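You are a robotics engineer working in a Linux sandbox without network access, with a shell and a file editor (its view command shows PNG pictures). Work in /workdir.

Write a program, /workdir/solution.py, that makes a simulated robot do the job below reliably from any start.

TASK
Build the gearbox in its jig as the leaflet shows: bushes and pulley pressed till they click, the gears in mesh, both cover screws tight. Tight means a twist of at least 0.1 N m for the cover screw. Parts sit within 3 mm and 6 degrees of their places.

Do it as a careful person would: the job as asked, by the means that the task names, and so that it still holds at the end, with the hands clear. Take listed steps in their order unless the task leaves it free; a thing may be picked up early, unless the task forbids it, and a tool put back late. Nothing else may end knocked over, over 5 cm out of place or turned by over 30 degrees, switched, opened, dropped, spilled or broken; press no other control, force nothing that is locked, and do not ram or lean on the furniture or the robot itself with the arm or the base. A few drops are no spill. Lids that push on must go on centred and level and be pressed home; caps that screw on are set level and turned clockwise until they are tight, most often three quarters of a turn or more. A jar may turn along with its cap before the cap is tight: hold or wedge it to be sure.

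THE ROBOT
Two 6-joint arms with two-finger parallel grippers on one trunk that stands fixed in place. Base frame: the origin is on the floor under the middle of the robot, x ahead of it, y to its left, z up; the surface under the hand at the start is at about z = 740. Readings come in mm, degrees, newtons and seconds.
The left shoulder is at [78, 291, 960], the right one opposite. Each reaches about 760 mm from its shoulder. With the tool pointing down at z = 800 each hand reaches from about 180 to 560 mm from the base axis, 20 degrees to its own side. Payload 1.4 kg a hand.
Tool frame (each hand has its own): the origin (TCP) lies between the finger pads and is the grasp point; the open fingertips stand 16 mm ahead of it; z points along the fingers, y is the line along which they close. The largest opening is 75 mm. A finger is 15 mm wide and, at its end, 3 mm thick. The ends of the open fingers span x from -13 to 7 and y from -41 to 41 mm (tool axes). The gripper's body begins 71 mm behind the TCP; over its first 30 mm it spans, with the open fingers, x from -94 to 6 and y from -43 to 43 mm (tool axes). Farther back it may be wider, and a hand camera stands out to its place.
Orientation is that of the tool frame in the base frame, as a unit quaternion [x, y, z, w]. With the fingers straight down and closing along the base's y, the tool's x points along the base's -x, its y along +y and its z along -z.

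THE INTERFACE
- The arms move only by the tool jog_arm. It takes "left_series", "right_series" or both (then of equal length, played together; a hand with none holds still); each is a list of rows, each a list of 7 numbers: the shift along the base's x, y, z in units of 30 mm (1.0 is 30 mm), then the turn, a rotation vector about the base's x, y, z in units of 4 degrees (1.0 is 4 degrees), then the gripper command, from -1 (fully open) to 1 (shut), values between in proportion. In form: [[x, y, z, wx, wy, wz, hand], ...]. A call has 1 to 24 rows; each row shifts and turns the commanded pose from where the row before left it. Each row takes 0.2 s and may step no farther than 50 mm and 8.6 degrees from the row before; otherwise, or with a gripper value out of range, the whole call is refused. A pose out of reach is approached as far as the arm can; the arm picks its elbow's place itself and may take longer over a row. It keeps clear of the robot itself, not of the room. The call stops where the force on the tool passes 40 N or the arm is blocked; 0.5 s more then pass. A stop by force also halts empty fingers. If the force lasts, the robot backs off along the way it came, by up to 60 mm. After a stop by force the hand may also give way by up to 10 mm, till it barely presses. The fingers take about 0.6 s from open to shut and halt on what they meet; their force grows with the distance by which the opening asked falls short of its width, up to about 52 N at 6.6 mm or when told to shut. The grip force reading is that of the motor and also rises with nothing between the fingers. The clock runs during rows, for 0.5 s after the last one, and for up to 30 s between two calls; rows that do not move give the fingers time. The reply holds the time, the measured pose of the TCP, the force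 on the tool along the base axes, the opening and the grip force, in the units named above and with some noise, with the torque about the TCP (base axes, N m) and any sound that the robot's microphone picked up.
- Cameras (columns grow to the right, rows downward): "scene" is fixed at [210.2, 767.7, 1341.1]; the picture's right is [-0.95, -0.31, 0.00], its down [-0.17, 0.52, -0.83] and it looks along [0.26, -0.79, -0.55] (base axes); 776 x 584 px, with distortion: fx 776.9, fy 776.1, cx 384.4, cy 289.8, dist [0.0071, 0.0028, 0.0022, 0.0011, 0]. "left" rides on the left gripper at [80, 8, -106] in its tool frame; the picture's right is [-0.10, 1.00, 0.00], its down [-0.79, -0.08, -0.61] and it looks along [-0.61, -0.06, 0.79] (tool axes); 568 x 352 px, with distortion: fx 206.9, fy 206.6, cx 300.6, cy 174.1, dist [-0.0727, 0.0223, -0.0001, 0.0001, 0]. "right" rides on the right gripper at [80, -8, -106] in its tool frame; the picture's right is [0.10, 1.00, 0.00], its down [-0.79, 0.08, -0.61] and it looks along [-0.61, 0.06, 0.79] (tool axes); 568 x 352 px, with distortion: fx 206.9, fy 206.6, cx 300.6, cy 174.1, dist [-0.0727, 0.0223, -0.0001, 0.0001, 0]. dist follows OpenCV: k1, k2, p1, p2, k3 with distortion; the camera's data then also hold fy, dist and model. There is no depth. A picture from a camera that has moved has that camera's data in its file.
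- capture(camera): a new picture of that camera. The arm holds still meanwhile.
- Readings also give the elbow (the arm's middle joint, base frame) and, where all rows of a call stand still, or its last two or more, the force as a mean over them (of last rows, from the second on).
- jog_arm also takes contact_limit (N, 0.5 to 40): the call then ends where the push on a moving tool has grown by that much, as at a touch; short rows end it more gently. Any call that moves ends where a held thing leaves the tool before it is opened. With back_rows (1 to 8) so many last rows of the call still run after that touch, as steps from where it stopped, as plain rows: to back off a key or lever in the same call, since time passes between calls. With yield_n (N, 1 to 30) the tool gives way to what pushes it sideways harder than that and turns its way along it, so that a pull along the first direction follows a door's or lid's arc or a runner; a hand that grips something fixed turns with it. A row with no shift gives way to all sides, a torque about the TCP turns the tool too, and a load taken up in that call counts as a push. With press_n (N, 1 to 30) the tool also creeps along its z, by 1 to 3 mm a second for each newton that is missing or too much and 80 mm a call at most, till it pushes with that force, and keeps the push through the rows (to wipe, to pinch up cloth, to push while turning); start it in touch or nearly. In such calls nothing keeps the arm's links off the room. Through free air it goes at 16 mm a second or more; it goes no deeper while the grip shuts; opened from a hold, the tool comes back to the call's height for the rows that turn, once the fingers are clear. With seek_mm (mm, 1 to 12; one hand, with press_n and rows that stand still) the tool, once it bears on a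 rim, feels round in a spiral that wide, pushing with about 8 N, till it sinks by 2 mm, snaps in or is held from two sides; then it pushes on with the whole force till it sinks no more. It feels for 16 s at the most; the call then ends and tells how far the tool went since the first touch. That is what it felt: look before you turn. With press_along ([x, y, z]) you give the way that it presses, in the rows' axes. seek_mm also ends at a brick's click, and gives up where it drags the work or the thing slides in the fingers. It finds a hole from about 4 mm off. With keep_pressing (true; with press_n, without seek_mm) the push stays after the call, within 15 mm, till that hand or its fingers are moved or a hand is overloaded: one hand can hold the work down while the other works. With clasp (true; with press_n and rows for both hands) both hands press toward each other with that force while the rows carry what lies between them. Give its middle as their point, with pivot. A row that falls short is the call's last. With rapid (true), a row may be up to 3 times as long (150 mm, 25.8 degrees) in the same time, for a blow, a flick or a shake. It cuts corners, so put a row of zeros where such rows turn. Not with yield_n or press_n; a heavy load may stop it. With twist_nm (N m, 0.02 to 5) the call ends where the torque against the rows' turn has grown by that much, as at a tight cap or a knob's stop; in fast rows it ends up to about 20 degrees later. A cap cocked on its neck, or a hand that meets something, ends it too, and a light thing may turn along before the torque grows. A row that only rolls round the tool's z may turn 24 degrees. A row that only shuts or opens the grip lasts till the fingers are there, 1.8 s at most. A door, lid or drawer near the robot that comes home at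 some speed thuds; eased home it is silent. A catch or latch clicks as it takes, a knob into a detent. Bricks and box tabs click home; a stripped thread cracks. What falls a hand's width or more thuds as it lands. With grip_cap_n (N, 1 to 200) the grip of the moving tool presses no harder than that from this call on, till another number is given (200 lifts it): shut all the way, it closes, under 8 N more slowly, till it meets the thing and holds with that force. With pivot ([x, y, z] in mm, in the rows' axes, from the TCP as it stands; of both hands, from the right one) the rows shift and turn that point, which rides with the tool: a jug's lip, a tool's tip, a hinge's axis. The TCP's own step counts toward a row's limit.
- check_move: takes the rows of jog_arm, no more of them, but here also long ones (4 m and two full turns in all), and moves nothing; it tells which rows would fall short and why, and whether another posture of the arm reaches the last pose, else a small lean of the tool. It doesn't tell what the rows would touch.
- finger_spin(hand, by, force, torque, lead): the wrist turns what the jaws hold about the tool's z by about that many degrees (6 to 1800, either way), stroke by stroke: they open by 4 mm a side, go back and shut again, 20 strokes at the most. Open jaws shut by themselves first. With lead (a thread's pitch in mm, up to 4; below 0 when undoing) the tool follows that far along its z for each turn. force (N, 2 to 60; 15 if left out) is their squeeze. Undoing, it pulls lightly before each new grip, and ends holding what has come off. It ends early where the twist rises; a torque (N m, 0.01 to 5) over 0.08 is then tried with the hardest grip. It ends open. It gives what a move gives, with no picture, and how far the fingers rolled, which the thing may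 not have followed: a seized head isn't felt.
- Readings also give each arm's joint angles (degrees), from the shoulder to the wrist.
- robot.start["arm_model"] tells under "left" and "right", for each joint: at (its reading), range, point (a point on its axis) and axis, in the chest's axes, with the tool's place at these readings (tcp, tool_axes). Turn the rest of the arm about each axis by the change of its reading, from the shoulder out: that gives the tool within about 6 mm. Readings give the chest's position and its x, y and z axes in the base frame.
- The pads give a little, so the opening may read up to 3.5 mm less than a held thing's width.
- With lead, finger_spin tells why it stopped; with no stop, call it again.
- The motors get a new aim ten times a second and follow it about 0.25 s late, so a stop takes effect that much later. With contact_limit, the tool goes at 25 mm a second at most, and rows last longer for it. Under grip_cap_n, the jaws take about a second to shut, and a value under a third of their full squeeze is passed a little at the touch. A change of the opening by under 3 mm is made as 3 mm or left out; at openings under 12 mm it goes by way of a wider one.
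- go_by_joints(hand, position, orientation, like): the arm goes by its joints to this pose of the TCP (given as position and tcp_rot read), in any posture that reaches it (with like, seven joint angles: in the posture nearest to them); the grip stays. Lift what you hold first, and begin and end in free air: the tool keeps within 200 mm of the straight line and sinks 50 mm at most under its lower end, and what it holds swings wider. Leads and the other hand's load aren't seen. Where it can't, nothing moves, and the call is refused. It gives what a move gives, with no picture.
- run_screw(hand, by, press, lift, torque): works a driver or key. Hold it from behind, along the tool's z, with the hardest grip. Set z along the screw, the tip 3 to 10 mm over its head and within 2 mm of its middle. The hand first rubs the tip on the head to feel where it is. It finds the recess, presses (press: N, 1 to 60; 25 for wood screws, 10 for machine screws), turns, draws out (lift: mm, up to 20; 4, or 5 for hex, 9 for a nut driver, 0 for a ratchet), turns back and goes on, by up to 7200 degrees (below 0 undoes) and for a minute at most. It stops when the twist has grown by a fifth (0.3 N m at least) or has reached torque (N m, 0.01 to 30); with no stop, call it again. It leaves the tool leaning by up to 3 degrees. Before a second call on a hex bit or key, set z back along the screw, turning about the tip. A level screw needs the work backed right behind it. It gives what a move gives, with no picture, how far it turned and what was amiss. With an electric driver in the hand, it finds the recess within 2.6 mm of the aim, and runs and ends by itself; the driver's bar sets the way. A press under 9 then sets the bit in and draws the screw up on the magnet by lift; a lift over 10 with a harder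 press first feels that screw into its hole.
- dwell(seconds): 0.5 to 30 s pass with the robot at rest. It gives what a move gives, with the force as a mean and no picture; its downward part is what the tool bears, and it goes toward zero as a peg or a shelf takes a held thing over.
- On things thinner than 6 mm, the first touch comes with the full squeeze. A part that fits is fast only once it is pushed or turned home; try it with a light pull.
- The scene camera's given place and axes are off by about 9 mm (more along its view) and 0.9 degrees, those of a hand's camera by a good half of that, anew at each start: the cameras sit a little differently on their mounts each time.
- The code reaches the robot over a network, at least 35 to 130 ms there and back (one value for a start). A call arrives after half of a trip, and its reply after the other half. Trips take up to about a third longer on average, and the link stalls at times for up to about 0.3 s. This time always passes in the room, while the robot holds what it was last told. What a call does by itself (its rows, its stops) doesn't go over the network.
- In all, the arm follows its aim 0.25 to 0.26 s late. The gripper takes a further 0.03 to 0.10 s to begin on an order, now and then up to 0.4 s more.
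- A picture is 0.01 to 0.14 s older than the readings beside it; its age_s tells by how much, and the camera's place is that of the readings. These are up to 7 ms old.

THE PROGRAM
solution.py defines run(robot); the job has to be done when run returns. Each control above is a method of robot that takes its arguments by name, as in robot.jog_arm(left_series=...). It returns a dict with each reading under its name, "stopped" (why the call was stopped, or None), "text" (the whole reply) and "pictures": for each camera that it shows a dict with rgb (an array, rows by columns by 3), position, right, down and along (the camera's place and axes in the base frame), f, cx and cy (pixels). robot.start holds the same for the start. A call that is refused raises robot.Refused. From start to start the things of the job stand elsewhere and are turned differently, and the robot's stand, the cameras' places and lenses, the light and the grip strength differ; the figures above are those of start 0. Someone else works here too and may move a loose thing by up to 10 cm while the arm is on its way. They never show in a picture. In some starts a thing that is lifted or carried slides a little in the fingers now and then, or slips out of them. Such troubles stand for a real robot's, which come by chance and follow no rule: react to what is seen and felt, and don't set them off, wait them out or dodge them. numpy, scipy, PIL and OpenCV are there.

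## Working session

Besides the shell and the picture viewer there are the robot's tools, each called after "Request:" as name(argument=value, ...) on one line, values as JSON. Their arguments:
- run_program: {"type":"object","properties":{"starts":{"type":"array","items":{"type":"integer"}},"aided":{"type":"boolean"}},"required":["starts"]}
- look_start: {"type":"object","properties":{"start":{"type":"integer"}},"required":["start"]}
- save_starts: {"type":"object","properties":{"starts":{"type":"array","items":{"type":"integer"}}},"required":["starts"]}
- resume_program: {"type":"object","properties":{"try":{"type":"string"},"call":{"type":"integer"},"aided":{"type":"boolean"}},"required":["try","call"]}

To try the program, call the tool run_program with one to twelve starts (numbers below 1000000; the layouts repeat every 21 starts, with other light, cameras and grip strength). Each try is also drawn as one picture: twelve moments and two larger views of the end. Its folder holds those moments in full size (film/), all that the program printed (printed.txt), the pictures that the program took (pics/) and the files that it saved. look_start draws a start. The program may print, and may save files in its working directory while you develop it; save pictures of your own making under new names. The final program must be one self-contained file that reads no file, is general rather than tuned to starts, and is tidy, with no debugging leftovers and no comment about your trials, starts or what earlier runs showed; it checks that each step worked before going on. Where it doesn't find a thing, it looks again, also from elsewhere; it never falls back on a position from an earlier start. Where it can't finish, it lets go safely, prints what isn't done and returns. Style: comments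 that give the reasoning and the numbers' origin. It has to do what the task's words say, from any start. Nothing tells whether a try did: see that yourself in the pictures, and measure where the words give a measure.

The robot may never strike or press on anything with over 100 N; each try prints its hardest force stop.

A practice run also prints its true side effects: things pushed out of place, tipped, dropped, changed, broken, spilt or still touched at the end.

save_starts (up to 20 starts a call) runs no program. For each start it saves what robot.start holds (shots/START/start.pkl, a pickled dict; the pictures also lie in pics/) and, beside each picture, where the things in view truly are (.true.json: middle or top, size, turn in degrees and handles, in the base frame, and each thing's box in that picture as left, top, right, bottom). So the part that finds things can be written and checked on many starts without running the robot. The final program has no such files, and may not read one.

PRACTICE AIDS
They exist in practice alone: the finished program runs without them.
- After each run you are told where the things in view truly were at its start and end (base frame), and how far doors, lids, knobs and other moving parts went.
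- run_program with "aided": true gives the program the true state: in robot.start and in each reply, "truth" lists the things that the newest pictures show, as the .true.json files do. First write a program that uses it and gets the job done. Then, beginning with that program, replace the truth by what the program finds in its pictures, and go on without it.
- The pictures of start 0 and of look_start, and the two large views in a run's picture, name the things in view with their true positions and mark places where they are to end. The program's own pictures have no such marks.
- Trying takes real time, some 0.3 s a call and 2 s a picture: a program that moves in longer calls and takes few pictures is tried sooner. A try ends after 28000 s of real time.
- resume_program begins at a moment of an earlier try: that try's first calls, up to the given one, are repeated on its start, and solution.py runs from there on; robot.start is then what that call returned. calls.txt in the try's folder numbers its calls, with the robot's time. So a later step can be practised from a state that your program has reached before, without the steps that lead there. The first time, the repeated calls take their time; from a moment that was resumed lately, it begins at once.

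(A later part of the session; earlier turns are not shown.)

```bash
cd /workdir; cat src/a_base.py src/b_kin.py src/c_shapes.py
```

```text
import functools
import itertools

import cv2
import numpy as np
from scipy.spatial import ConvexHull
from scipy.spatial.distance import cdist
from scipy.spatial.transform import Rotation

# Lengths are mm, angles degrees, forces N. A pose is a 4 x 4 matrix.
TABLE = 740.0                       # height of the bench top, from the robot's description
UP = np.array([0.0, 0.0, 1.0])
SIDES = ("left", "right")
OTHER = {"left": "right", "right": "left"}


class Failed(Exception):
    """A step did not work; the message says what was seen or felt."""


class Lost(Failed):
    """A part is not where it was thought to be."""

    def __init__(self, part, how):
        super().__init__(f"the {part.name} {how}")
        self.part = part


# ---------------------------------------------------------------- poses

def pose(at=(0, 0, 0), rot=None):
    T = np.eye(4)
    T[:3, 3] = at
    if rot is not None:
        T[:3, :3] = rot
    return T


def turn(vector):
    """Rotation matrix of a rotation vector in degrees."""
    return cv2.Rodrigues(np.radians(np.asarray(vector, float)))[0]


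def turn_of(R):
    """Rotation vector in degrees of a rotation matrix."""
    return Rotation.from_matrix(R[:3, :3]).as_rotvec(degrees=True)


def upright(x, y, z, yaw=0.0):
    return pose((x, y, z), turn((0, 0, yaw)))


def inverse(T):
    return pose(-T[:3, :3].T @ T[:3, 3], T[:3, :3].T)


def apply(T, points):
    return np.asarray(points, float) @ T[:3, :3].T + T[:3, 3]


def shifted(T, by):
    return pose(T[:3, 3] + by, T[:3, :3])


def nudged(T, step):
    """T after a shift step[:3] and a turn step[3:] about its own origin, both in base axes."""
    return pose(T[:3, 3] + step[:3], turn(step[3:]) @ T[:3, :3])


def step_between(A, B):
    """The step with which nudged() takes A to B."""
    return np.r_[B[:3, 3] - A[:3, 3], turn_of(B[:3, :3] @ A[:3, :3].T)]


def norm(v):
    return np.sqrt(np.sum(np.square(v), axis=-1))


def unit(v):
    return v / np.maximum(norm(v), 1e-9)[..., None]


def heading(v):
    return np.degrees(np.arctan2(v[1], v[0]))


def wrap(angle, period=360.0):
    return (angle + period / 2) % period - period / 2


def lean(T):
    """Angle between a pose's z axis and the vertical."""
    return np.degrees(np.arccos(np.clip(T[2, 2], -1, 1)))


def tool_axes(yaw, pitch):
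    """Fingers down and closing level. They point `pitch` degrees outward, away from the
    hand camera, in the compass direction `yaw`."""
    return turn((0, 0, yaw)) @ turn((0, 180 - pitch, 0))
from a_base import *
# ---------------------------------------------------------------- kinematics

# Link lengths and limits as robot.start["arm_model"] gives them. Joint angles are counted so that
# both arms share one formula: swing, shoulder, elbow, wrist pitch, wrist side tilt, roll.
BASES = {"left": np.array([60.1, 300.0, 960.0]), "right": np.array([60.1, -300.0, 960.0])}
SHOULDER_OUT, UPPER_ARM, WRIST_LINK = 20.0, 264.0, 74.0
FOREARM, FOREARM_BEND = np.hypot(245.0, 60.0), np.arctan2(60.0, 245.0)
WRIST_IN_TOOL = np.array([-44.0, 0.0, -166.3])
LOWEST = np.array([-148.0, -88.0, 2.0, -88.0, -88.0, -118.0])
HIGHEST = np.array([148.0, 118.0, 175.0, 88.0, 88.0, 118.0])


def forward(side, joints):
    """The tool's pose, and a point on and the direction of each joint's axis."""
    swing, shoulder, elbow, pitch, tilt, roll = joints
    plane = turn((0, 0, swing))
    out, across = plane[:, 0], plane[:, 1]
    points = [BASES[side], BASES[side] + SHOULDER_OUT * out]
    for length, from_up in ((UPPER_ARM, np.radians(shoulder)),
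                            (FOREARM, np.radians(shoulder + elbow) - FOREARM_BEND),
                            (WRIST_LINK, np.radians(shoulder + elbow + pitch))):
        points.append(points[-1] + length * (np.sin(from_up) * out + np.cos(from_up) * UP))
    wrist = plane @ turn((0, shoulder + elbow + pitch - 180, 0))
    R = wrist @ turn((tilt, 0, 0)) @ turn((0, 0, roll)) @ np.diag([-1.0, 1.0, -1.0])
    axes = [UP, across, across, across, wrist[:, 0], -R[:, 2]]
    return pose(points[-1] - R @ WRIST_IN_TOOL, R), np.array(points + points[-1:]), np.array(axes)


def joints_for(side, T):
    """Joint angles for one or many tool poses, and how many degrees they have to spare.

    The last two axes meet in the arm's plane, so the solution is closed. A pose beyond the
    stretched arm gets a negative spare, as does one beyond a joint's stop."""
    R = T[..., :3, :3]
    wrist = T[..., :3, 3] + R @ WRIST_IN_TOOL - BASES[side]
    swing = np.arctan2(wrist[..., 1], wrist[..., 0])
    out, across = np.stack([np.cos(swing), np.sin(swing), 0 * swing], -1), np.stack([-np.sin(swing), np.cos(swing), 0 * swing], -1)
    z = R[..., 2]
    tilt = np.arcsin(np.clip(np.sum(z * across, -1), -1, 1))
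    from_up = np.arctan2(np.sum(z * out, -1), z[..., 2]) % (2 * np.pi)
    roll = np.arctan2(-np.sum(R[..., 0] * across, -1), np.sum(R[..., 1] * across, -1))
    a = norm(wrist[..., :2]) - SHOULDER_OUT - WRIST_LINK * np.sin(from_up)
    b = wrist[..., 2] - WRIST_LINK * np.cos(from_up)
    cosine = (a * a + b * b - UPPER_ARM ** 2 - FOREARM ** 2) / (2 * UPPER_ARM * FOREARM)
    bend = np.arccos(np.clip(cosine, -1, 1))
    shoulder = np.arctan2(a, b) - np.arctan2(FOREARM * np.sin(bend), UPPER_ARM + FOREARM * np.cos(bend))
    elbow = bend + FOREARM_BEND
    joints = np.degrees(np.stack([swing, shoulder, elbow, from_up - shoulder - elbow, tilt, roll], -1))
    spare = np.minimum(joints - LOWEST, HIGHEST - joints).min(-1)
    # Near full stretch a degree of bend is worth little reach, so count 1.5 mm of reach as a degree.
    return joints, np.minimum(spare, (UPPER_ARM + FOREARM - np.hypot(a, b)) / 1.5)


def spare_at(joints):
    """Degrees to spare at these joint angles; the elbow counts from the stretched arm."""
    span = np.sqrt(UPPER_ARM ** 2 + FOREARM ** 2 + 2 * UPPER_ARM * FOREARM * np.cos(np.radians(joints[2]) - FOREARM_BEND))
    return min(np.minimum(joints - LOWEST, HIGHEST - joints).min(), (UPPER_ARM + FOREARM - span) / 1.5)
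from a_base import *
# ---------------------------------------------------------------- shapes

(GREEN, WHITE, BROWN, BLACK, BRASS, RED, BLUE, CREAM, STEEL, GLASS, UNKNOWN) = range(11)


class Block:
    """A convex solid of one material: the hull of some corners, its edges rounded by `bevel`."""

    def __init__(self, corners, material, bevel=0.0, outlined=True):
        corners = np.asarray(corners, float)
        hull = ConvexHull(corners)
        self.material, self.bevel, self.corners = material, bevel, corners[hull.vertices]
        self.planes = np.unique(hull.equations.round(4), axis=0)
        self.middle = (corners.min(0) + corners.max(0)) / 2
        self.reach = norm(corners - self.middle).max()
        self.edges = []
        for face, near in enumerate(hull.neighbors if outlined else ()):
            for other in near[near > face]:
                n1, n2 = hull.equations[[face, other], :3]
                if n1 @ n2 < 0.999:
                    a, b = corners[np.intersect1d(hull.simplices[face], hull.simplices[other])]
                    self.edges.append((a, b, n1, n2))

    def outline(self, eye, spacing):
        """Points and tangents along the edges that part the solid from what is behind it."""
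        for a, b, n1, n2 in self.edges:
            if (n1 @ (eye - a)) * (n2 @ (eye - a)) >= 0:
                continue
            length = norm(b - a)
            count = max(1, int(length / spacing((a + b) / 2)))
            margin = min(0.3, (1.0 + self.bevel) / length)
            share = margin + (1 - 2 * margin) * (np.arange(count) + 0.5) / count
            points = a + share[:, None] * (b - a)
            along = (b - a) / length
            # The outline of a rounded edge runs round the centre line of the rounding.
            out = unit(np.cross(along, points - eye))
            out *= np.sign(out @ (n1 + n2))[:, None]
            points = points + self.bevel * (out - (n1 + n2) / (1 + n1 @ n2))
            yield points, np.tile(along, (count, 1))


class Round(Block):
    """A cylinder or cone about the z axis through `at`."""

    def __init__(self, z0, z1, r0, material, r1=None, at=(0, 0), bevel=0.0):
        self.ends = ((z0, r0), (z1, r0 if r1 is None else r1))
        self.at = np.array([*at, 0.0])
        rim = circle(np.arange(16) * np.pi / 8)
        super().__init__(np.vstack([self.at + r * 1.01 * rim + z * UP for z, r in self.ends]),
                         material, bevel, outlined=False)

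    def outline(self, eye, spacing):
        (z0, r0), (z1, r1) = self.ends
        eye, b = eye - self.at, self.bevel
        slope = (r1 - r0) / (z1 - z0)
        # The side faces the eye between two tangent lines, `half` either way of its bearing.
        bearing = np.arctan2(eye[1], eye[0])
        half = np.arccos(np.clip((r0 + slope * (eye[2] - z0)) / max(norm(eye[:2]), 1e-6), -1, 1))
        step = spacing(self.middle)
        if 0 < half < np.pi:
            count = max(2, int((z1 - z0) / step))
            z = z0 + b + (z1 - z0 - 2 * b) * (np.arange(count) + 0.5) / count
            for radial in circle(bearing + np.array([-half, half])):
                points = (r0 + slope * (z - z0))[:, None] * radial + z[:, None] * UP
                yield points + self.at, np.tile(unit(UP + slope * radial), (count, 1))
        for z, r, outward in ((z0, r0, -1), (z1, r1, 1)):
            count = max(12, int(2 * np.pi * r / step))
            angles = np.arange(count) * 2 * np.pi / count
            side_seen = np.abs(wrap(angles - bearing, 2 * np.pi)) < half
            angles = angles[side_seen != (outward * (eye[2] - z) > 0)]
            radial, along = circle(angles), circle(angles + np.pi / 2)
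            points = (r - b) * radial + (z - outward * b) * UP
            out = unit(np.cross(along, points - eye))
            out *= np.sign(np.sum(out * (radial + outward * UP), axis=1))[:, None]
            yield points + b * out + self.at, along


def circle(angles):
    return np.stack([np.cos(angles), np.sin(angles), np.zeros_like(angles)], axis=-1)


def box(xs, ys, zs, material, bevel=0.0):
    return Block(list(itertools.product(xs, ys, zs)), material, bevel)


class Thing:
    """Solids that move together. `bores` lists round holes as (x, y, z of the mouth, radius)."""

    def __init__(self, name, solids, T=None, bores=()):
        self.name, self.solids, self.T, self.bores = name, solids, T, bores
        corners = np.vstack([s.corners for s in solids])
        self.low, self.high = corners.min(0), corners.max(0)
        self.middle = (self.low + self.high) / 2
        self.reach = norm(corners - self.middle).max()

    @property
    def at(self):
        return self.T[:3, 3]


def near_ray(origin, rays, middle, reach):
    """Which unit rays pass through a ball."""
    gap = middle - origin
    along = rays @ gap
    return (gap @ gap - along ** 2 < reach ** 2) & (along > -reach)


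def cast(origin, rays, things):
    """For unit rays from one point: the distance, material and number of the first thing hit."""
    depth = np.full(len(rays), 1e6)
    material = np.full(len(rays), UNKNOWN)
    owner = np.full(len(rays), -1)
    for number, thing in enumerate(things):
        close = np.flatnonzero(near_ray(origin, rays, apply(thing.T, thing.middle), thing.reach))
        if not len(close):
            continue
        eye, local = apply(inverse(thing.T), origin), rays[close] @ thing.T[:3, :3]
        for solid in thing.solids:
            some = np.flatnonzero(near_ray(eye, local, solid.middle, solid.reach))
            if not len(some):
                continue
            rate = local[some] @ solid.planes[:, :3].T
            rate[np.abs(rate) < 1e-9] = 1e-9
            crossing = -(solid.planes[:, :3] @ eye + solid.planes[:, 3]) / rate
            enter = np.where(rate < 0, crossing, -1e9).max(1)
            leave = np.where(rate > 0, crossing, 1e9).min(1)
            hit = (enter < leave) & (enter > 0) & (enter < depth[close[some]])
            index = close[some[hit]]
            depth[index], material[index], owner[index] = enter[hit], solid.material, number
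    return depth, material, owner
```

```bash
cd /workdir; cat src/f_world.py src/g_arm.py
```

```text
from c_shapes import *
# ---------------------------------------------------------------- the kit, the bench and the hands

def sheet(x, y0, y1):
    """A leaflet on its stand, with its foot at x. It is 297 mm high and leans back by 27 degrees."""
    return Block([(x + dx, y, z) for y in (y0, y1) for dx, z in ((0, 0), (135, 265), (193, 0))], UNKNOWN)


def fixtures(jig):
    """The bench and what is screwed to it or belongs to the other kit, placed from the jig's middle."""
    plate = [box((-47.7, 47.7), (-94.8, 94.8), (0, 10), WHITE, 1.4)]
    for a in (-1, 1):
        plate.append(box((-18, 18), (a * 72.3, a * 84.5), (10, 17), BROWN, 0.2))
        for b in (-1, 1):
            plate.append(box((a * 29.8, a * 42), (b * 44, b * 66.1), (10, 17), BROWN, 0.2))
            plate.append(Round(10, 11.7, 3.3, BLACK, at=(a * 40, b * 87)))
    solids = {
        "bench": [box((-238, 500), (-900, 315), (-30, 0), GREEN)],
        "jig": plate,
        "rack": [box((-174.8, -5.2), (-216.8, -183.2), (0, 17.7), BROWN), box((-190, 10), (-210, -190), (0, 4), UNKNOWN)],
        "holder": [box((43.1, 76.9), (-166.9, -133.1), (0, 31.8), BROWN), box((50, 70), (-181, -119), (0, 4), UNKNOWN)],
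        "driver": [Round(31, 52, 3, UNKNOWN, at=(60, -150)), Round(48, 112, 13, UNKNOWN, at=(60, -150))],
        "other kit": [box((-175, -45), (-330, -294), (0, 52), UNKNOWN), box((-175, -45), (-398, -362), (0, 46), UNKNOWN),
                      box((-164, -108), (-322, -302), (50, 130), UNKNOWN), box((-75, -53), (-348, -276), (50, 112), UNKNOWN),
                      box((-165, -55), (-390, -370), (40, 106), UNKNOWN), box((-2, 32), (-390, -327), (0, 11), UNKNOWN),
                      box((5, 25), (-368, -348), (0, 85), UNKNOWN), box((-200, 40), (-720, -405), (0, 44), UNKNOWN),
                      sheet(105, -750, -315)],
        "leaflet": [sheet(95, -300, 270)],          # all the room that it may take, till it has been seen
    }
    return {name: Thing(name, parts, upright(*jig, TABLE)) for name, parts in solids.items()}


def case_solids():
    ends = [box((s * 58, s * 72), (-29.5, 29.5), (0, 26), BLACK, 2.7) for s in (-1, 1)]
    sides = [box((-72, 72), (s * 25.5, s * 29.5), (0, 26), BLACK, 2.7) for s in (-1, 1)]
    return ends + sides + [box((-60, 60), (-26, 26), (0, 8), BLACK)]


SHAPES = {
    "case": case_solids,
    "cover": lambda: [box((-72, 72), (-29.5, 29.5), (0, 23), GLASS, 2.7)],
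    "bush": lambda: [Round(0, 5.5, 5.9, BRASS), Round(5.5, 14, 7.05, BRASS, bevel=0.3)],
    "stepped shaft": lambda: [Round(0, 48, 4, STEEL), Round(48, 60, 3, STEEL)],
    "short shaft": lambda: [Round(0, 46, 4, STEEL)],
    "black shaft": lambda: [Round(0, 66, 4, BLACK)],
    "cream gear": lambda: [Round(0, 7.8, 23.55, CREAM), Round(7.8, 26, 10.2, CREAM)],
    "pinion": lambda: [Round(0, 8.3, 10.3, BRASS), Round(8.3, 26, 6.7, BRASS)],
    "spacer": lambda: [Round(0, 9, 7, RED, bevel=0.3)],
    "blue gear": lambda: [Round(0, 7, 23.55, BLUE), Round(7, 17, 8.1, BLUE)],
    "screw": lambda: [Round(0, 30, 2.4, STEEL), Round(30, 33.3, 4.8, STEEL, bevel=0.8)],
    "pulley": lambda: [Round(0, 2.5, 16, RED), Round(2.5, 7, 15, RED, 12), Round(7, 11.5, 12, RED, 15), Round(11.5, 14, 16, RED)],
}

# Masses in kg from volume and material; the other parts are too light to matter.
MASSES = {"case": 0.14, "cover": 0.11, "pinion": 0.03, "black shaft": 0.025, "stepped shaft": 0.02, "short shaft": 0.02}

# Cross-sections of a finger in the tool frame, measured in pictures from the other hand: z, the x of
# its front and back edges, and how far the inner and the outer face lie from the pad at these edges.
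FINGER = ((16, 4.4, -5.3, 0.15, 2.5, 0.15, 1.7), (13.5, 7.2, -8.3, -0.1, 2.3, -0.1, 1.9), (-11, 7.2, -32.5, 0.5, 6.3, 1.3, 3.8),
          (-34, 7.5, -55, 2.5, 14.6, 3.2, 6.2), (-58, 8, -80, 3, 23, 4, 18))


def camera_mount(side):
    """The hand camera's nominal pose in the tool frame, from the robot's description."""
    mirror = 1 if side == "left" else -1
    along = unit(np.array([-0.609, -0.061 * mirror, 0.791]))
    right = unit(np.cross(along, UP))
    return pose((80, 8 * mirror, -106), np.array([right, np.cross(along, right), along]).T)


def finger_solids(opening, material=UNKNOWN):
    solids = []
    for sign in (-1, 1):
        rings = [[(x, sign * (opening / 2 + y), z) for x, y in zip((front, front, back, back), faces)]
                 for z, front, back, *faces in FINGER]
        solids += [Block(a + b, material) for a, b in zip(rings, rings[1:])]
    return solids


@functools.cache
def hand_solids(side, opening, whole=True):
    mount = camera_mount(side)
    camera = apply(mount, list(itertools.product((-14, 14), (-14, 14), (-28, -0.5))))
    in_view = finger_solids(opening) + [
        box((-94, 8), (-45, 45), (-101, -66), UNKNOWN),
        box((-84, 9), (-opening / 2 - 26, opening / 2 + 26), (-74, -56), UNKNOWN)]
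    behind = [Round(-195, -101, 33, UNKNOWN, at=(-44, 0)), Block(camera, UNKNOWN),
              box((-12, 80), (mount[1, 3] - 8, mount[1, 3] + 8), (-150, -118), UNKNOWN)]
    return in_view + behind if whole else in_view


def surface_points(solids, spacing):
    """Points over the solids' faces and on all their corners; spacing(middle of a solid) says how close."""
    points = []
    for solid in solids:
        step, some = spacing(solid.middle), []
        for a, b, c in solid.corners[ConvexHull(solid.corners).simplices]:
            n = int(np.ceil(max(norm(a - b), norm(b - c), norm(a - c)) / step))
            i, j = np.triu_indices(n + 1)
            some.append(a + np.outer(i, b - a) / n + np.outer(n - j, c - a) / n)
        some = np.vstack([solid.corners, *some])
        first = np.unique(np.rint(some / (0.8 * step)), axis=0, return_index=True)[1]
        points += [some[first], solid.corners[:8 if len(solid.corners) <= 16 else 0]]
    return np.vstack(points)


@functools.cache
def hand_skin(side, opening):
    """Points on a hand, each with the extra room that it needs: none at the fingertips, whose place is known best."""
    points = surface_points(hand_solids(side, opening), lambda middle: 4 if middle[2] > -20 else 8 if middle[2] > -55 else 14)
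    return points, np.interp(points[:, 2], (-70, -10), (5, 0))


def gap_to(points, thing, beyond=60.0):
    """For each point, its distance to the thing's nearest solid (a little less near edges),
    or `beyond` where it is farther than that."""
    gap = np.zeros(len(points)) + beyond
    local = apply(inverse(thing.T), points)
    close = np.flatnonzero(np.maximum(thing.low - local, local - thing.high).max(1) < beyond)
    if len(close):
        local = local[close]
        gap[close] = np.min([gap[close]] + [(local @ s.planes[:, :3].T + s.planes[:, 3]).max(1) for s in thing.solids], axis=0)
    return gap


def lying(x, y, yaw):
    """A screw's pose on the bench, its tip at x, y. It rests on tip and head, so it rises by 5 degrees."""
    return pose((x, y, TABLE + 2.2), turn((0, 0, yaw)) @ turn((0, 85, 0)))


class Part(Thing):
    """A loose part of the kit."""

    def __init__(self, name, T):
        super().__init__(name, SHAPES[name](), T)
        self.skin = surface_points(self.solids, lambda middle: 6 if self.reach > 20 else 4)
        self.oblong = name in ("case", "cover", "screw")
        self.lift = 25 if "shaft" in name else 20           # how far it must rise to be free; the rack is 14 mm deep
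        self.attempts = []                                  # the arm and the tool's pose of each grasp that led nowhere

    @property
    def centre(self):
        return apply(self.T, self.middle)
from b_kin import *
from f_world import *
# ---------------------------------------------------------------- the arms

def weight_torque(points, axes, weights):
    """Torque in N m on each joint from weights, each given as (joints that carry it, where, kg)."""
    torque = np.zeros(6)
    for carried_by, at, mass in weights:
        arm = at - points[:carried_by]
        torque[:carried_by] += 9.81e-3 * mass * (arm[:, 0] * axes[:carried_by, 1] - arm[:, 1] * axes[:carried_by, 0])
    return torque


class Calibration:
    """What lies between one arm's readings and its true pose, learnt from its camera's pictures.

    The rows are: joint offsets, sag per N m of weight, play in the gears, a nudge of the arm's base
    and a nudge of the camera on its mount. Sag, play and the base's tilt are what this make of arm
    measures on average; the spreads are how much one arm differs from the next. All is measured
    from the jig, so the base's nudge also takes up the error of the jig's first sighting."""

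    USUAL = np.array([[0, 0.6, 0, 0, 0, 0], [0, 0.04, 0.04, 0.4, 0.85, 0], [0.11, 0.02, 0, 0, 0.06, 0.02],
                      [0, 0, 0, 0, -1.05, 0], [0, 0, 0, 0, 0, 0]])
    SPREAD = np.array([[0.8, 0.8, 0.9, 3, 2.2, 2.8], [1e-3, 0.02, 0.04, 0.1, 0.3, 1e-3], [0.03, 0.01, 0.02, 0.02, 0.03, 0.02],
                       [20, 18, 5, 0.3, 0.45, 0.5], [4, 4, 5.5, 0.45, 0.45, 0.45]])
    # What stays unexplained from picture to picture, and between a finger's outline and its model.
    SCATTER = np.diag([0.45, 0.45, 0.3, 0.06, 0.06, 0.09]) ** 2
    FINGER_SCATTER = np.diag([0.3, 0.3, 0.3, 0.3, 0.3, 0.3]) ** 2

    def __init__(self, side):
        self.side, self.values = side, self.USUAL.copy()
        self.covariance = np.diag(self.SPREAD.ravel() ** 2)
        self.sightings, self.finger_sightings = [], []
        self.load = np.zeros(3), 0.0                # its middle in the tool frame, and its mass

    @property
    def base(self):
        return pose(BASES[self.side] + self.values[3, :3], turn(self.values[3, 3:])) @ pose(-BASES[self.side])

    @property
    def mount(self):
        return nudged(camera_mount(self.side), self.values[4])

    def bends(self, joints, play):
        """The three causes of a joint's error, each per unit of its value."""
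        T, points, axes = forward(self.side, joints)
        # Rough masses of upper arm, forearm, wrist and gripper, and what the gripper carries.
        weights = [(2, (points[1] + points[2]) / 2, 1.5), (3, (points[2] + points[3]) / 2, 1.0),
                   (4, (points[3] + points[4]) / 2, 0.4), (6, apply(T, (-36, 0, -106)), 1.0),
                   (6, apply(T, self.load[0]), self.load[1])]
        return np.array([np.ones(6), weight_torque(points, axes, weights), -play])

    def tool(self, joints, play):
        return self.base @ forward(self.side, joints + np.sum(self.values[:3] * self.bends(joints, play), 0))[0]

    def joints_for(self, T):
        """The joint readings at which the tool truly has the pose T, and their degrees to spare."""
        joints, spare = joints_for(self.side, inverse(self.base) @ T)
        joints = joints - np.sum(self.values[:3] * self.bends(joints, np.zeros(6)), 0)
        return joints, min(spare + 1.5, spare_at(joints))

    def camera(self, joints, play, bends=None):
        """The camera's true pose and its change with each of the thirty values."""
        bends = self.bends(joints, play) if bends is None else bends
        T, points, axes = forward(self.side, joints + np.sum(self.values[:3] * bends, 0))
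        base = self.base
        T, points, axes = base @ T, apply(base, points), axes @ base[:3, :3].T
        camera = T @ self.mount
        by_joint = np.c_[np.radians(np.cross(axes, camera[:3, 3] - points)), axes].T
        by_base = np.eye(6)
        by_base[:3, 3:] = np.radians(np.cross(np.eye(3), camera[:3, 3] - points[0])).T
        return camera, np.hstack([by_joint * b for b in bends] + [by_base, np.kron(np.eye(2), T[:3, :3])])

    def expect(self, joints, play):
        """Where the camera should be, with the covariance of that."""
        camera, slopes = self.camera(joints, play)
        return camera, slopes @ self.covariance @ slopes.T + self.SCATTER

    def saw_bench(self, joints, play, T, stiffness, pull):
        soften = np.linalg.inv(np.eye(6) + stiffness @ self.SCATTER)
        self.sightings.append((joints, self.bends(joints, play), T, soften @ stiffness, soften @ pull))
        # The first pictures are the most varied, the last ones are nearest to the work in hand.
        self.sightings = self.sightings[:24] + self.sightings[24:][-50:]
        self.solve()

    def saw_fingers(self, T, stiffness, pull):
        soften = np.linalg.inv(np.eye(6) + stiffness @ self.FINGER_SCATTER)
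        self.finger_sightings.append((T, soften @ stiffness, soften @ pull))
        self.solve()

    def solve(self):
        for _ in range(3 if len(self.sightings) < 12 else 1):
            normal = np.diag(self.SPREAD.ravel() ** -2.0)
            wish = normal @ (self.USUAL - self.values).ravel()
            terms = [(*self.camera(joints, None, bends), *rest) for joints, bends, *rest in self.sightings]
            terms += [(self.mount, np.eye(30)[24:], *seen) for seen in self.finger_sightings]
            for expected, slopes, T, stiffness, pull in terms:
                miss = step_between(expected, T)
                weight = 1.0 if len(self.sightings) < 8 else 1 / np.sqrt(1 + miss @ stiffness @ miss / 20)
                normal = normal + weight * slopes.T @ stiffness @ slopes
                wish = wish + weight * slopes.T @ (stiffness @ miss + pull)
            self.covariance = np.linalg.inv(normal)
            self.values = self.values + (self.covariance @ wish).reshape(5, 6)


class Arm:
    """One arm: its readings, its true pose, and moves given as true poses."""

    # Degrees by which friction holds each joint behind its command, measured in free air.
    DRAG = np.array([0.13, 0.4, 0.25, 0.3, 0.28, 0.22])
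    # N m for each degree that a joint is held off its command, measured by pressing on the bench.
    STIFFNESS = np.radians([80.0, 80, 80, 10, 10, 10])

    def __init__(self, robot, side):
        self.robot, self.side = robot, side
        self.calibration = Calibration(side)
        self.joints, self.play, self.droop = None, np.zeros(6), np.zeros(6)
        self.held, self.held_at, self.taken_at = None, None, None
        self.heard, self.adrift = [], False
        self.note(robot.start)
        self.command, self.grip = self.read.copy(), 1 - min(self.opening, 75) / 37.5

    def note(self, reply):
        self.reply = reply
        reading = lambda name: reply[f"{self.side}_{name}"]
        self.read = pose(reading("position"), Rotation.from_quat(reading("tcp_rot")).as_matrix())
        self.opening, self.force = reading("opening"), np.array(reply.get(f"{self.side}_mean force", reading("force")))
        self.torque = np.array(reading("ft_torque"))
        self.heard += [line[6:].strip() for line in reply.get("text", "").splitlines() if line.startswith("heard:")]
        joints = joints_for(self.side, self.read)[0]
        if self.joints is not None:
            self.play = np.clip(self.play + (joints - self.joints) / 0.15, -1, 1)
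        self.joints = joints
        self.place(self.calibration.tool(self.joints, self.play))

    def carry(self, part, held_at=None):
        self.held, self.held_at, self.taken_at = part, held_at, held_at
        self.calibration.load = (apply(held_at, part.middle), MASSES.get(part.name, 0.0)) if part else (np.zeros(3), 0.0)

    def loss(self):
        part = self.held
        self.carry(None)
        return Lost(part, "slipped out of the fingers")

    def place(self, T):
        self.T = T
        if self.held:
            self.held.T = self.T @ self.held_at

    @property
    def at(self):
        return self.T[:3, 3]

    def jog(self, commands, opening=None, rest=0, **options):
        """Send commanded poses, one row each unless it is too long. Gives the last reply."""
        if opening is not None:
            self.grip = 1 - np.clip(opening, 0, 75) / 37.5
        steps, last = [], self.command
        for T in commands:
            step = step_between(last, T)
            count = int(np.ceil(max(norm(step[:3]) / 45, norm(step[3:]) / 8, 1)))
            steps, last = steps + [step / count] * count, T
        steps += [np.zeros(6)] * rest
        for first in range(0, len(steps), 24):
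            batch = steps[first:first + 24]
            rows = [[*map(float, step / [30, 30, 30, 4, 4, 4]), float(self.grip)] for step in batch]
            reply = self.robot.jog_arm(**{f"{self.side}_series": rows}, **options)
            self.note(reply)
            for step in batch:
                self.command = nudged(self.command, step)
            if reply["stopped"] or "out of reach" in reply["text"]:
                self.command, self.adrift = self.read.copy(), True
                if self.held and "left the tool" in reply["text"]:
                    raise self.loss()
                break
        return reply

    def bias(self, joints):
        """How far the command has to lie from the joints for them to stay where they are."""
        T, points, axes = forward(self.side, joints)
        middle, mass = self.calibration.load
        return self.droop - weight_torque(points, axes, [(6, apply(T, middle), mass)]) / self.STIFFNESS

    def follow(self, path, learn=0.0, **options):
        """Run along a row of joint angles, each command led by the joints' drag and droop.

        In free air, the share `learn` of the miss at the end is put down to droop. After a stop,
        though, the robot has changed its command, and the whole miss tells by how much."""
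        commands, last = [], self.joints
        lead = joints_for(self.side, self.command)[0] - self.joints - self.bias(self.joints)
        for joints in path:
            lead = np.clip(lead + 2 * (joints - last), -self.DRAG, self.DRAG)
            commands.append(forward(self.side, joints + lead + self.bias(joints))[0])
            last = joints
        reply = self.jog(commands, **options)
        if learn and not reply["stopped"]:
            if self.adrift or np.abs(last - self.joints).max() > 2.5:
                self.command, self.adrift = forward(self.side, self.joints + lead + self.bias(self.joints))[0], False
            else:
                self.droop = np.clip(self.droop + learn * (last - self.joints), -1.5, 1.5)
        return reply

    def line(self, T, speed=60.0, **options):
        """Go straight to the true pose T at about `speed` mm a second, slower at both ends."""
        step = step_between(self.T, T)
        rows = max(norm(step[:3]), 3 * norm(step[3:]), 0.1) / (0.2 * speed)
        offset = self.joints - self.calibration.joints_for(self.T)[0]
        shares = eased(rows) if speed > 15 else np.linspace(0, 1, int(np.ceil(rows)) + 1)[1:]
        return self.follow([self.calibration.joints_for(nudged(self.T, step * share))[0] + offset * (1 - share)
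                            for share in shares], **options)

    def settle(self, T, within=0.6, upward=1.0, tries=4):
        """Creep to T in free air till the miss is `within` mm sideways and `upward` mm in height."""
        for _ in range(tries):
            miss = step_between(self.T, T)
            if norm(miss[:2]) < within and abs(miss[2]) < upward and norm(miss[3:]) < 0.8:
                return
            self.line(T, 10 if norm(miss[:3]) < 6 else 40, learn=0.4)

    def push(self, force, at=(0, 0, 12), rows=3, and_back=False, **options):
        """Bear with the tool's point `at` on what is under it, with a force given in base axes, by as much
        command as the soft joints need for it. A plain overshoot would push some 30 degrees aslant."""
        start = joints_for(self.side, self.command)[0]
        T, points, axes = forward(self.side, self.joints)
        bend = np.sum(np.cross(apply(T, at) - points, force) * axes, axis=1) / 1000 / self.STIFFNESS
        shares = np.linspace(0, 1, rows + 1)
        shares = np.r_[shares[1:], 1, shares[-2::-1] if and_back else []]
        return self.jog([forward(self.side, start + bend * share)[0] for share in shares], **options)

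    def set_opening(self, opening, **options):
        return self.jog([], opening, rest=3, **options)


def eased(rows):
    """Shares of a way that would take `rows` rows at full speed, starting and ending gently."""
    speeds = np.r_[0.4, 0.8, np.ones(max(0, int(np.ceil(rows - 2.4)))), 0.7, 0.35, 0.15]
    return np.cumsum(speeds) / speeds.sum()
```

```bash
cd /workdir; cat src/h_cell.py src/j_plan.py
```

```text
from e_vision import *
from g_arm import *
# ---------------------------------------------------------------- the workplace: looking and travelling

ROOMY = 12.0            # mm: at full speed the arm strays up to 8 mm from its way
TIGHT = 6.0             # mm: it comes to rest within 4 mm of its aim
# Straight ways out of a tight place: up, up aslant, and nearly level.
ESCAPES = np.vstack([UP] + [unit(circle(np.radians(np.arange(0, 360, 30))) + rise * UP) for rise in (1, 0.2)])


class Space:
    """The room among some things for an arm whose hand has this opening and carries some points (in the tool frame)."""

    def __init__(self, arm, opening, things, carried=np.zeros((0, 3))):
        self.arm, self.things = arm, things
        points, extra = hand_skin(arm.side, round(opening))
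        # The forearm counts as seven balls of 48 mm radius.
        self.points, self.extra = np.vstack([points, carried]), np.r_[extra, np.zeros(len(carried)), np.full(7, 48.0)]
        self.middles = np.array([apply(thing.T, thing.middle) for thing in things])

    def room(self, T):
        """The least distance to any of the things with the tool at T, counted up to 30 mm."""
        joints = forward(self.arm.side, joints_for(self.arm.side, T)[0])[1]
        points = np.vstack([apply(T, self.points), np.linspace(joints[2], joints[3], 6), joints[4:5]])
        least = 30.0
        for thing, apart in zip(self.things, cdist(self.middles, points) - self.extra):
            near = apart < thing.reach + least
            if near.any():
                least = min(least, (gap_to(points[near], thing, self.extra[near] + least) - self.extra[near]).min())
        return least

    def way_out(self, T):
        """The nearest roomy pose that lies straight away from T past no tighter place, or None."""
        here, ways = self.room(T), list(ESCAPES)
        if here > ROOMY:
            return T
        for length in range(8, 150, 8):
            rooms = [self.room(end) if self.arm.calibration.joints_for(end)[1] > 1 else -np.inf
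                     for end in (shifted(T, length * way) for way in ways)]
            if max(rooms, default=0) > ROOMY:
                return shifted(T, length * ways[np.argmax(rooms)])
            ways = [way for way, room in zip(ways, rooms) if room > min(here - 0.5, 4)]
        return None

    def route(self, T):
        """Joint angles along a clear way from where the arm is to T, or None. The joints move in step,
        and in the middle of the way the shoulder lifts and the elbow folds as far as is needed."""
        start, goal = self.arm.joints, self.arm.calibration.joints_for(T)[0]
        tool = lambda joints: self.arm.calibration.tool(joints, self.arm.play)
        ends = [max(self.room(tool(joints)), 3) - 1.5 for joints in (start, goal)]
        share = np.linspace(0, 1, 41)
        for lift, fold, steep in ((0, 0, 1), (4, 0, 2), (8, 2, 2), (14, 5, 2), (14, 5, 5), (22, 10, 3), (22, 10, 7),
                                  (22, 30, 5), (32, 20, 4), (32, 20, 9), (32, 0, 9), (45, 40, 9)):
            arch = np.minimum(1, steep * np.sin(np.pi * share))[:, None] * [0, -lift, fold, 0, 0, 0]
            onward = np.clip(0.5 + (share - 0.5) * (1 + 0.05 * (steep - 1)), 0, 1)
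            path = start + onward[:, None] * (goal - start) + arch
            poses = [tool(joints) for joints in path]
            steps = np.array([step_between(a, b) for a, b in zip(poses, poses[1:])])
            gone = np.r_[0, np.cumsum(np.maximum(norm(steps[:, :3]), 4.5 * norm(steps[:, 3:])) + 1e-6)]
            along = lambda mm: np.array([np.interp(mm, gone, column) for column in path.T]).T
            checks = np.arange(8, gone[-1], 12)
            # Near both ends the arm is slow and needs less room.
            needs = np.minimum(ROOMY, np.minimum(ends[0] + checks / 5, ends[1] + (gone[-1] - checks) / 5))
            if all(spare_at(joints) > 0 and self.room(tool(joints)) > need for joints, need in zip(along(checks), needs)):
                return along(eased(gone[-1] / 32) * gone[-1])
        return None


class Cell:
    """Both arms and all that is known to stand on the bench."""

    def __init__(self, robot):
        self.robot = robot
        self.arms = {side: Arm(robot, side) for side in SIDES}
        self.fixtures, self.parts = {}, []
        self.landmarks = []                 # things whose pose is sure enough to place a camera by
        self.keep_off = []                  # room that may hold things not yet found

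    def tell(self, *words):
        pass

    @property
    def things(self):
        return [*self.fixtures.values(), *self.parts]

    @property
    def jig(self):
        return self.fixtures["jig"].at

    def obstacles(self, *but):
        return [thing for thing in self.things + self.keep_off if thing not in but]

    def scene(self, view):
        """All that a hand camera's new view may show, with its own hand where it belongs in the picture."""
        arm = self.arms[view.side]
        tool = view.T @ inverse(arm.calibration.mount)
        if arm.held:
            arm.held.T = tool @ arm.held_at
        view.hands = [Thing("hand", hand_solids(arm.side, arm.opening, False), tool), self.body(self.arms[OTHER[view.side]])]
        return self.things + view.hands

    def picture(self, camera):
        return View(self.robot.capture(camera=camera)["pictures"][camera], camera)

    def look(self, arm):
        """Take a picture, find the camera's true pose from it and improve the arm's calibration."""
        view = self.picture(arm.side)
        prior, spread = arm.calibration.expect(arm.joints, arm.play)
        view.joints, view.play, view.matched = arm.joints, arm.play, 0
        doubt = np.sqrt(np.diag(spread))
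        doubt = doubt[3:].max() + doubt[:3].max() / 4                   # degrees, for things 230 mm away
        # Where the landmarks are not close to where they should be, they are sought more widely.
        for wide in (True,) if doubt > 1.2 else (False, True):
            view.T = prior.copy()
            if not arm.calibration.sightings:
                seen_at = Chart(self.jig[:2] - 220, self.jig[:2] + 220).plate(view)
                view.T = shifted(view.T, np.r_[self.jig[:2] - seen_at, 0])
            elif wide:
                swing_view(view, self.landmarks, self.scene(view), np.clip(2.2 * doubt, 2.8, 9))
            stiffness, pull, matched, expected = fit_view(view, self.landmarks, lambda: self.scene(view), prior,
                                                          spread + 8 * wide * Calibration.SCATTER, 12 if wide else 4)
            if matched >= max(80 if wide else 25, 0.62 * expected):
                view.matched = matched
                arm.calibration.saw_bench(arm.joints, arm.play, view.T, stiffness, pull)
                break
            view.T = prior
            if expected < 80:
                break
        self.tell("look", arm.side, view.matched, expected, step_between(prior, view.T), wide, matched)
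        arm.place(view.T @ inverse(arm.calibration.mount))
        self.scene(view)
        return view

    def sight_fingers(self, arm, view):
        """Find where the camera sits on the hand, from the empty fingers' outline in a view, if that is clear."""
        calibration, kept = arm.calibration, view.T
        fingers = [Thing("fingers", finger_solids(75 if arm.opening > 73 else arm.opening, BLACK), pose())]
        prior, spread = calibration.mount, calibration.covariance[24:, 24:] + calibration.FINGER_SCATTER
        view.T = prior.copy()
        if not calibration.finger_sightings:
            swing_view(view, fingers, fingers, 7)
        stiffness, pull, matched, expected = fit_view(view, fingers, lambda: fingers, prior, spread, 7, nearest=-26)
        if matched > 0.6 * expected:
            calibration.saw_fingers(view.T, stiffness, pull)
        view.T = kept
        self.tell("fingers", matched, expected)
        return matched > 0.6 * expected

    def body(self, arm):
        """An arm's hand and forearm as a thing to keep clear of."""
        T, points, _ = forward(arm.side, arm.joints)
        links = apply(inverse(T), np.vstack([np.linspace(points[2], points[3], 4), points[4:5]]))
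        return Thing("arm", hand_solids(arm.side, arm.opening) + [box(*[(c - 45, c + 45) for c in p], UNKNOWN) for p in links], arm.T)

    def space(self, arm, opening=None):
        """The room for an arm as things stand, with what it holds."""
        things = self.obstacles(arm.held) + [self.body(self.arms[OTHER[arm.side]])]
        if arm.held:
            return Space(arm, arm.opening, things, apply(arm.held_at, arm.held.skin))
        return Space(arm, arm.opening if opening is None else opening, things)

    def back_out(self, arm, opening=None):
        """Go slowly and straight to where there is room, also for the hand with a new opening."""
        for space in (self.space(arm), self.space(arm, opening)):
            end = space.way_out(arm.T)
            if end is not None and end is not arm.T:
                self.tell("back out", step_between(arm.T, end))
                arm.line(end, 30, learn=0.3)

    def hurry(self, arm, path, opening=None):
        if path is None:
            raise Failed(f"there is no clear way for the {arm.side} arm")
        reply = arm.follow(path, learn=0.15, opening=opening)
        if reply["stopped"]:
            raise Failed(f"the {arm.side} arm was stopped on its way: {reply['stopped']}")

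    def travel(self, arm, T, opening=None):
        """Go to T: fast where there is room, and slowly out of and into a tight place."""
        space, entry = self.space(arm, opening), T
        roomy = min(self.space(arm).room(arm.T), space.room(arm.T), space.room(T)) > TIGHT
        path = space.route(T) if roomy else None
        if path is None:
            self.back_out(arm, opening)
            entry = space.way_out(T)
            if entry is not None:
                path = space.route(entry)
                if path is None and self.park(arm):
                    path = space.route(entry)
        self.hurry(arm, path, opening)
        if entry is not T:
            self.tell("entry", step_between(T, entry))
            self.look(arm)
            arm.settle(entry, 2, 2, 1)
            arm.line(T, 25, learn=0.3)

    def viewpoints(self, arm, target, distance, elevation, bearing=None):
        """Tool poses from which the camera sees `target` clear of the fingers, best first: from about
        this distance, this many degrees above the level and, if given, looking in this direction."""
        mount, radial = arm.calibration.mount, heading(target - BASES[arm.side])
        axes = np.array([tool_axes(radial + yaw, pitch) for yaw in range(-120, 121, 20) for pitch in range(-42, 51, 7)])
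        poses, costs = [], []
        for (u, v), far in itertools.product(((0, -0.3), (0, -0.5), (-0.45, -0.35), (0.45, -0.35)), (1, 1.25, 1.6)):
            rays = axes @ mount[:3, :3] @ unit(np.array([u, v, 1]))
            T = np.tile(np.eye(4), (len(axes), 1, 1))
            T[:, :3, :3], T[:, :3, 3] = axes, target - far * distance * rays - axes @ mount[:3, 3]
            joints, spare = joints_for(arm.side, inverse(arm.calibration.base) @ T)
            cost = (np.abs(np.degrees(np.arcsin(-rays[:, 2])) - elevation) / 12 + 4 * (far - 1) + abs(u) + abs(v)
                    + np.abs(joints - arm.joints).max(1) / 70)
            if bearing is not None:
                cost += np.abs(wrap(heading(rays.T) - bearing)) / 20
            poses.append(T)
            costs.append(np.where((spare > 6) & (T[:, 2, 3] > TABLE + 35), cost, np.inf))
        poses, costs = np.vstack(poses), np.concatenate(costs)
        space = self.space(arm, 75)
        for number in np.argsort(costs)[:min(250, np.isfinite(costs).sum())]:
            T = poses[number]
            eye = apply(T, mount[:3, 3])
            blocked = cast(eye, unit(target - eye)[None], self.things)[0][0] < norm(target - eye) - 30
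            if not blocked and space.room(T) > 16 and space.route(T) is not None:
                yield T

    def peer(self, target, distance=150, elevation=60, bearing=None, arm=None):
        """Go and look at a point, with this arm or else the nearer one. None if there is no view of it."""
        nearer = sorted(self.arms.values(), key=lambda arm: norm(target - BASES[arm.side]))
        for arm in [arm] if arm else nearer:
            self.make_room(arm)
            self.back_out(arm, 75)
            for T in self.viewpoints(arm, target, distance, elevation, bearing):
                self.travel(arm, T, None if arm.held else 75)
                return self.look(arm)
        return None

    def park(self, arm):
        """Out to the arm's own side, above everything on the bench. Tells whether it had to go."""
        joints = np.array([15.0 if arm.side == "left" else -15.0, 0, 95, 72, 0, 0])
        if np.abs(arm.joints - joints).max() < 8:
            return False
        self.back_out(arm)
        self.hurry(arm, self.space(arm).route(arm.calibration.tool(joints, arm.play)))
        return True

    def make_room(self, arm):
        self.park(self.arms[OTHER[arm.side]])
from i_survey import *
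# ---------------------------------------------------------------- choosing grasps

# For each part: the width where it is held, and how far above its foot the fingers end, as a rule and at most.
HOLDS = {"case": (59.0, 11.0, 14), "cover": (59.0, 6.0, 14), "bush": (14.1, 7.3, 10), "stepped shaft": (8.0, 32.0, 38),
         "short shaft": (8.0, 30.0, 36), "black shaft": (8.0, 34.0, 50), "cream gear": (20.5, 12.0, 19),
         "pinion": (13.5, 12.0, 20), "spacer": (14.0, 2.0, 5), "blue gear": (16.2, 9.0, 12.5), "pulley": (32.0, 1.5, 9),
         "screw": (9.6, 1.2, 2.5)}
PITCHES = range(-50, 61, 5)


def tool_over(point, yaw, pitch):
    """The tool's pose at which the fingers reach down to `point`, the pads' ends right above it."""
    R = tool_axes(yaw, pitch)
    # A fingertip's two corners are rounded by 3 mm about these points.
    lowest = min(R[2] @ corner for corner in ((4, 0, 13), (-3.8, 0, 13))) - 3
    middle = R @ (np.interp(pitch, (-45, -15, 0, 15, 45), (-8, -2.5, 0, 1.5, 2.5)), 0, 12)
    return pose(np.asarray(point) - [middle[0], middle[1], lowest], R)


class Grip:
    """A way to hold a part: the tool's pose in the part's frame, the width between the pads, the gap
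    beside each pad as the hand comes down, and a cost for what makes it less sure than the best."""

    def __init__(self, T, width, cost, slack=5.0):
        self.T, self.width, self.cost, self.slack = T, width, cost, slack


@functools.cache
def grips(name, makeshift=False):
    """The ways to hold a part. Makeshift ones only serve to fetch it out of a tight or far place."""
    # The finger's edges slope evenly, and the camera sees best, at a pitch of about 15 degrees.
    slant = lambda pitch: ((pitch - 15) / 35) ** 2
    if name in ("case", "cover"):
        across = [Grip(tool_over((x, 0, height), 0, pitch), 59.0, slant(pitch) / 2 + (x / 30) ** 2 + extra)
                  for pitch in PITCHES for x in range(-60, 61, 15)
                  for height, extra in ((HOLDS[name][1], 0), (14, 1))[:2 if pitch > 45 else 1]]
        by_end_wall = [Grip(tool_over((65 * end, 0, 11), 90, pitch), 14.0, 2 + slant(pitch)) for pitch in PITCHES for end in (-1, 1)]
        return across + by_end_wall if name == "case" else across
    variants = [(0, 0, 5)] + makeshift * [(0, 0, 2.5), (-4, 0, 2.5), (4, 0, 2.5), (0, 1, 2.5), (-4, 1, 2.5), (4, 1, 2.5)]
    width, height, highest = HOLDS[name]
    found = []
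    for pitch, (aside, high, slack) in itertools.product(PITCHES, variants):
        cost = slant(pitch) + abs(aside) / 2 + 2 * high + (5 - slack) / 2
        if name == "screw":
            # Standing a screw up adds 85 degrees to the pitch, so it is best taken at -30. One that lies
            # across the arm's reach can be fetched by its two ends.
            cost += 0 if makeshift else ((pitch + 30) / 12) ** 2 - slant(pitch)
            found += [Grip(inverse(lying(0, 0, 0)) @ tool_over((31.5 + aside / 2, 0, TABLE + (height, highest)[high]), yaw, pitch),
                           width, cost / 2, slack) for yaw in (0, 180)]
            if makeshift and not aside and not high:
                found += [Grip(inverse(lying(0, 0, 0)) @ tool_over((16.7, 0, TABLE + 0.8), yaw, pitch), 33.4, cost / 2 + 2, slack)
                          for yaw in (90, 270)]
        elif pitch >= -25:
            found.append(Grip(tool_over((aside, 0, (height, highest)[high]), 0, pitch), width, cost, slack))
    return found


def likenesses(name, T):
    """The poses in which a part at T looks the same and can be held in the same way."""
    step = 180 if name in ("case", "cover") else 360 if lean(T) > 45 else 10
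    return np.array([T @ upright(0, 0, 0, yaw) for yaw in range(0, 360, step)])


class Stop:
    """A pose at which a hand takes or leaves a part, coming straight down by `rise` mm."""

    def __init__(self, planner, arm, part_T, grip, taking, rise, least):
        self.part, self.things, self.arm, self.part_T, self.grip = planner.part, planner.things, arm, part_T, grip
        self.T, self.taking, self.rise, self.least = part_T @ grip.T, taking, rise, least
        self.opening = min(75, grip.width + 2 * (grip.slack if taking else 3))

    def room(self):
        space = Space(self.arm, self.opening, self.things)
        # The fingertips come close to whatever the part stands on, so the lowest pose counts less.
        room = space.room(self.T)
        room = room + 8 if room > 0 else -1
        for height in (5, *np.arange(15, self.rise + 6, 12)) if room > 0 else ():
            room = min(room, space.room(shifted(self.T, height * UP)))
        return room

    def hidden(self):
        """Whether something stands between the hand's camera and the part."""
        eye, middle = apply(self.T, self.arm.calibration.mount[:3, 3]) + 7 * UP, apply(self.part_T, self.part.middle)
        return cast(eye, unit(middle - eye)[None], self.things)[0][0] < norm(middle - eye)

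    def has_way_out(self):
        space = Space(self.arm, self.opening, self.things, apply(inverse(self.grip.T), self.part.skin))
        return space.way_out(shifted(self.T, self.rise * UP)) is not None

    @property
    def cost(self):
        return np.inf if self.room < 1.0 else self.least + 6 / self.room + 1.5 * (self.taking and self.hidden)


def strain(arm, T, rise):
    """How awkward tool poses are for the arm: a nearly stretched arm is unsteady, and a wrist far
    round leaves no room to correct."""
    both = np.array([T, T])
    both[1, :, 2, 3] += rise
    joints, spare = joints_for(arm.side, inverse(arm.calibration.base) @ both)
    joints = joints - arm.calibration.values[0]
    spare = np.minimum(spare + 1.5, np.minimum(joints - LOWEST, HIGHEST - joints).min(-1)).min(0)
    return np.where(spare < 2, np.inf, 12 / np.maximum(spare, 2) + (joints[0, :, 4] / 70) ** 2 + (joints[0, :, 5] / 130) ** 2)


def cheapest(candidates):
    """The best of some stops, without working out the room of those that can't win."""
    best, lowest = None, np.inf
    for stop in candidates:
        if stop.least + 0.8 >= lowest:
            break
        if stop.cost < lowest and stop.has_way_out:
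            best, lowest = stop, stop.cost
    return best


class Planner:
    """Works out how to bring one part to its place: in one go, or by way of a rest on the bench,
    where it is taken again with another grip or by the other hand."""

    def __init__(self, cell, part, things=None):
        self.cell, self.part, self.known = cell, part, {}
        self.things = [thing for thing in things or cell.things if thing is not part]

    def stops(self, arm, grip, T, rise=None):
        """The reachable stops, the least awkward first, for leaving the part at T from `rise` mm above,
        or else for taking it there."""
        key = arm.side, id(grip), T.tobytes(), rise
            poses, taking = likenesses(self.part.name, T), rise is None
            rise = self.part.lift if taking else rise
            least = strain(arm, poses @ grip.T, rise)
            for other, tried in self.part.attempts if taking else ():
                least += 3 * (other is arm) * (np.abs(poses @ grip.T - tried)[:, :3, :3].max((1, 2)) < 0.25)
            self.known[key] = [Stop(self, arm, poses[n], grip, taking, rise, least[n]) for n in np.argsort(least) if least[n] < np.inf]

    def leg(self, start, goal, rise, makeshift=False, limit=np.inf):
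        """The best way to take the part at `start` and leave it at `goal`: its cost and the two stops."""
        pairs = []
        for arm, grip in itertools.product(self.cell.arms.values(), grips(self.part.name, makeshift)):
            picks = self.stops(arm, grip, start)
            places = picks and self.stops(arm, grip, goal, rise)
            if places:
                pairs.append((grip.cost + picks[0].least + places[0].least, grip, picks, places))
        best = limit, None, None
        for least, grip, picks, places in sorted(pairs, key=lambda pair: pair[0]):
            if least + 1.5 >= best[0]:
                break
            place = cheapest(places)
            pick = place and cheapest(picks)
            if pick and grip.cost + pick.cost + place.cost < best[0]:
                best = grip.cost + pick.cost + place.cost, pick, place
        return best

    def rests(self):
        """Free places on the bench for the part, those with most room and nearest to an arm first."""
        name, jig = self.part.name, self.cell.jig
        spots = jig + np.array(list(itertools.product(range(-205, 60, 15), range(-165, 290, 15), [0])))
        others = [thing for thing in self.things if thing.name != "bench"]
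        room = np.min([gap_to(spots + 5 * UP, thing, 90) for thing in others], axis=0)
        out = np.min([norm((spots - base)[:, :2]) for base in BASES.values()], axis=0)
        rank, chosen = np.maximum(np.abs(out - 390), 40) / 4 - np.minimum(room, 70), []
        for n in np.argsort(rank):
            if room[n] > min(self.part.reach, 30) + 12 and all(norm(spots[n] - other) > 50 for other in chosen):
                chosen.append(spots[n])
        for spot in chosen[:14]:
            for yaw in range(0, 360, 30) if name == "screw" else range(0, 180, 15) if name in ("case", "cover") else [0]:
                T = lying(*(spot - 20 * circle(np.radians(yaw)))[:2], yaw) if name == "screw" else upright(*spot, yaw)
                skin = apply(T, self.part.skin)
                if (skin[:, :2] > jig[:2] - [225, 900]).all() and skin[:, 1].max() < jig[1] + 300 \
                        and min(gap_to(skin, thing).min() for thing in others) > 10:
                    yield T

    def can_take(self):
        return any(cheapest(self.stops(arm, grip, self.part.T))
                   for grip in grips(self.part.name, True) for arm in self.cell.arms.values())

    def to_rest(self, goal, rise, limit=np.inf, later=None):
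        """The two stops of a carry to a rest from which `goal` is reached at a cost under `limit`.
        `later` is the planner for the bench as it will be by then."""
        best = None, None
        for rest in self.rests():
            onward = (later or self).leg(rest, goal, rise, limit=limit - 2)
            if onward[1]:
                cost, pick, place = self.leg(self.part.T, rest, 15, True, limit - onward[0])
                if pick:
                    limit, best = cost + onward[0], (pick, place)
        return best

    def first_leg(self, goal, rise):
        """The two stops of the first carry toward `goal`, and whether that ends at the goal."""
        cost, pick, place = self.leg(self.part.T, goal, rise)
        # A rest on the way costs time and one more grasp, and a shaft won't stand on the bench.
        if cost > 10 and self.part.name not in RACK:
            detour = self.to_rest(goal, rise, cost - 6)
            if detour[0]:
                return *detour, False
        if not pick:
            raise Failed(f"no hand can bring the {self.part.name} to its place")
        return pick, place, True
```

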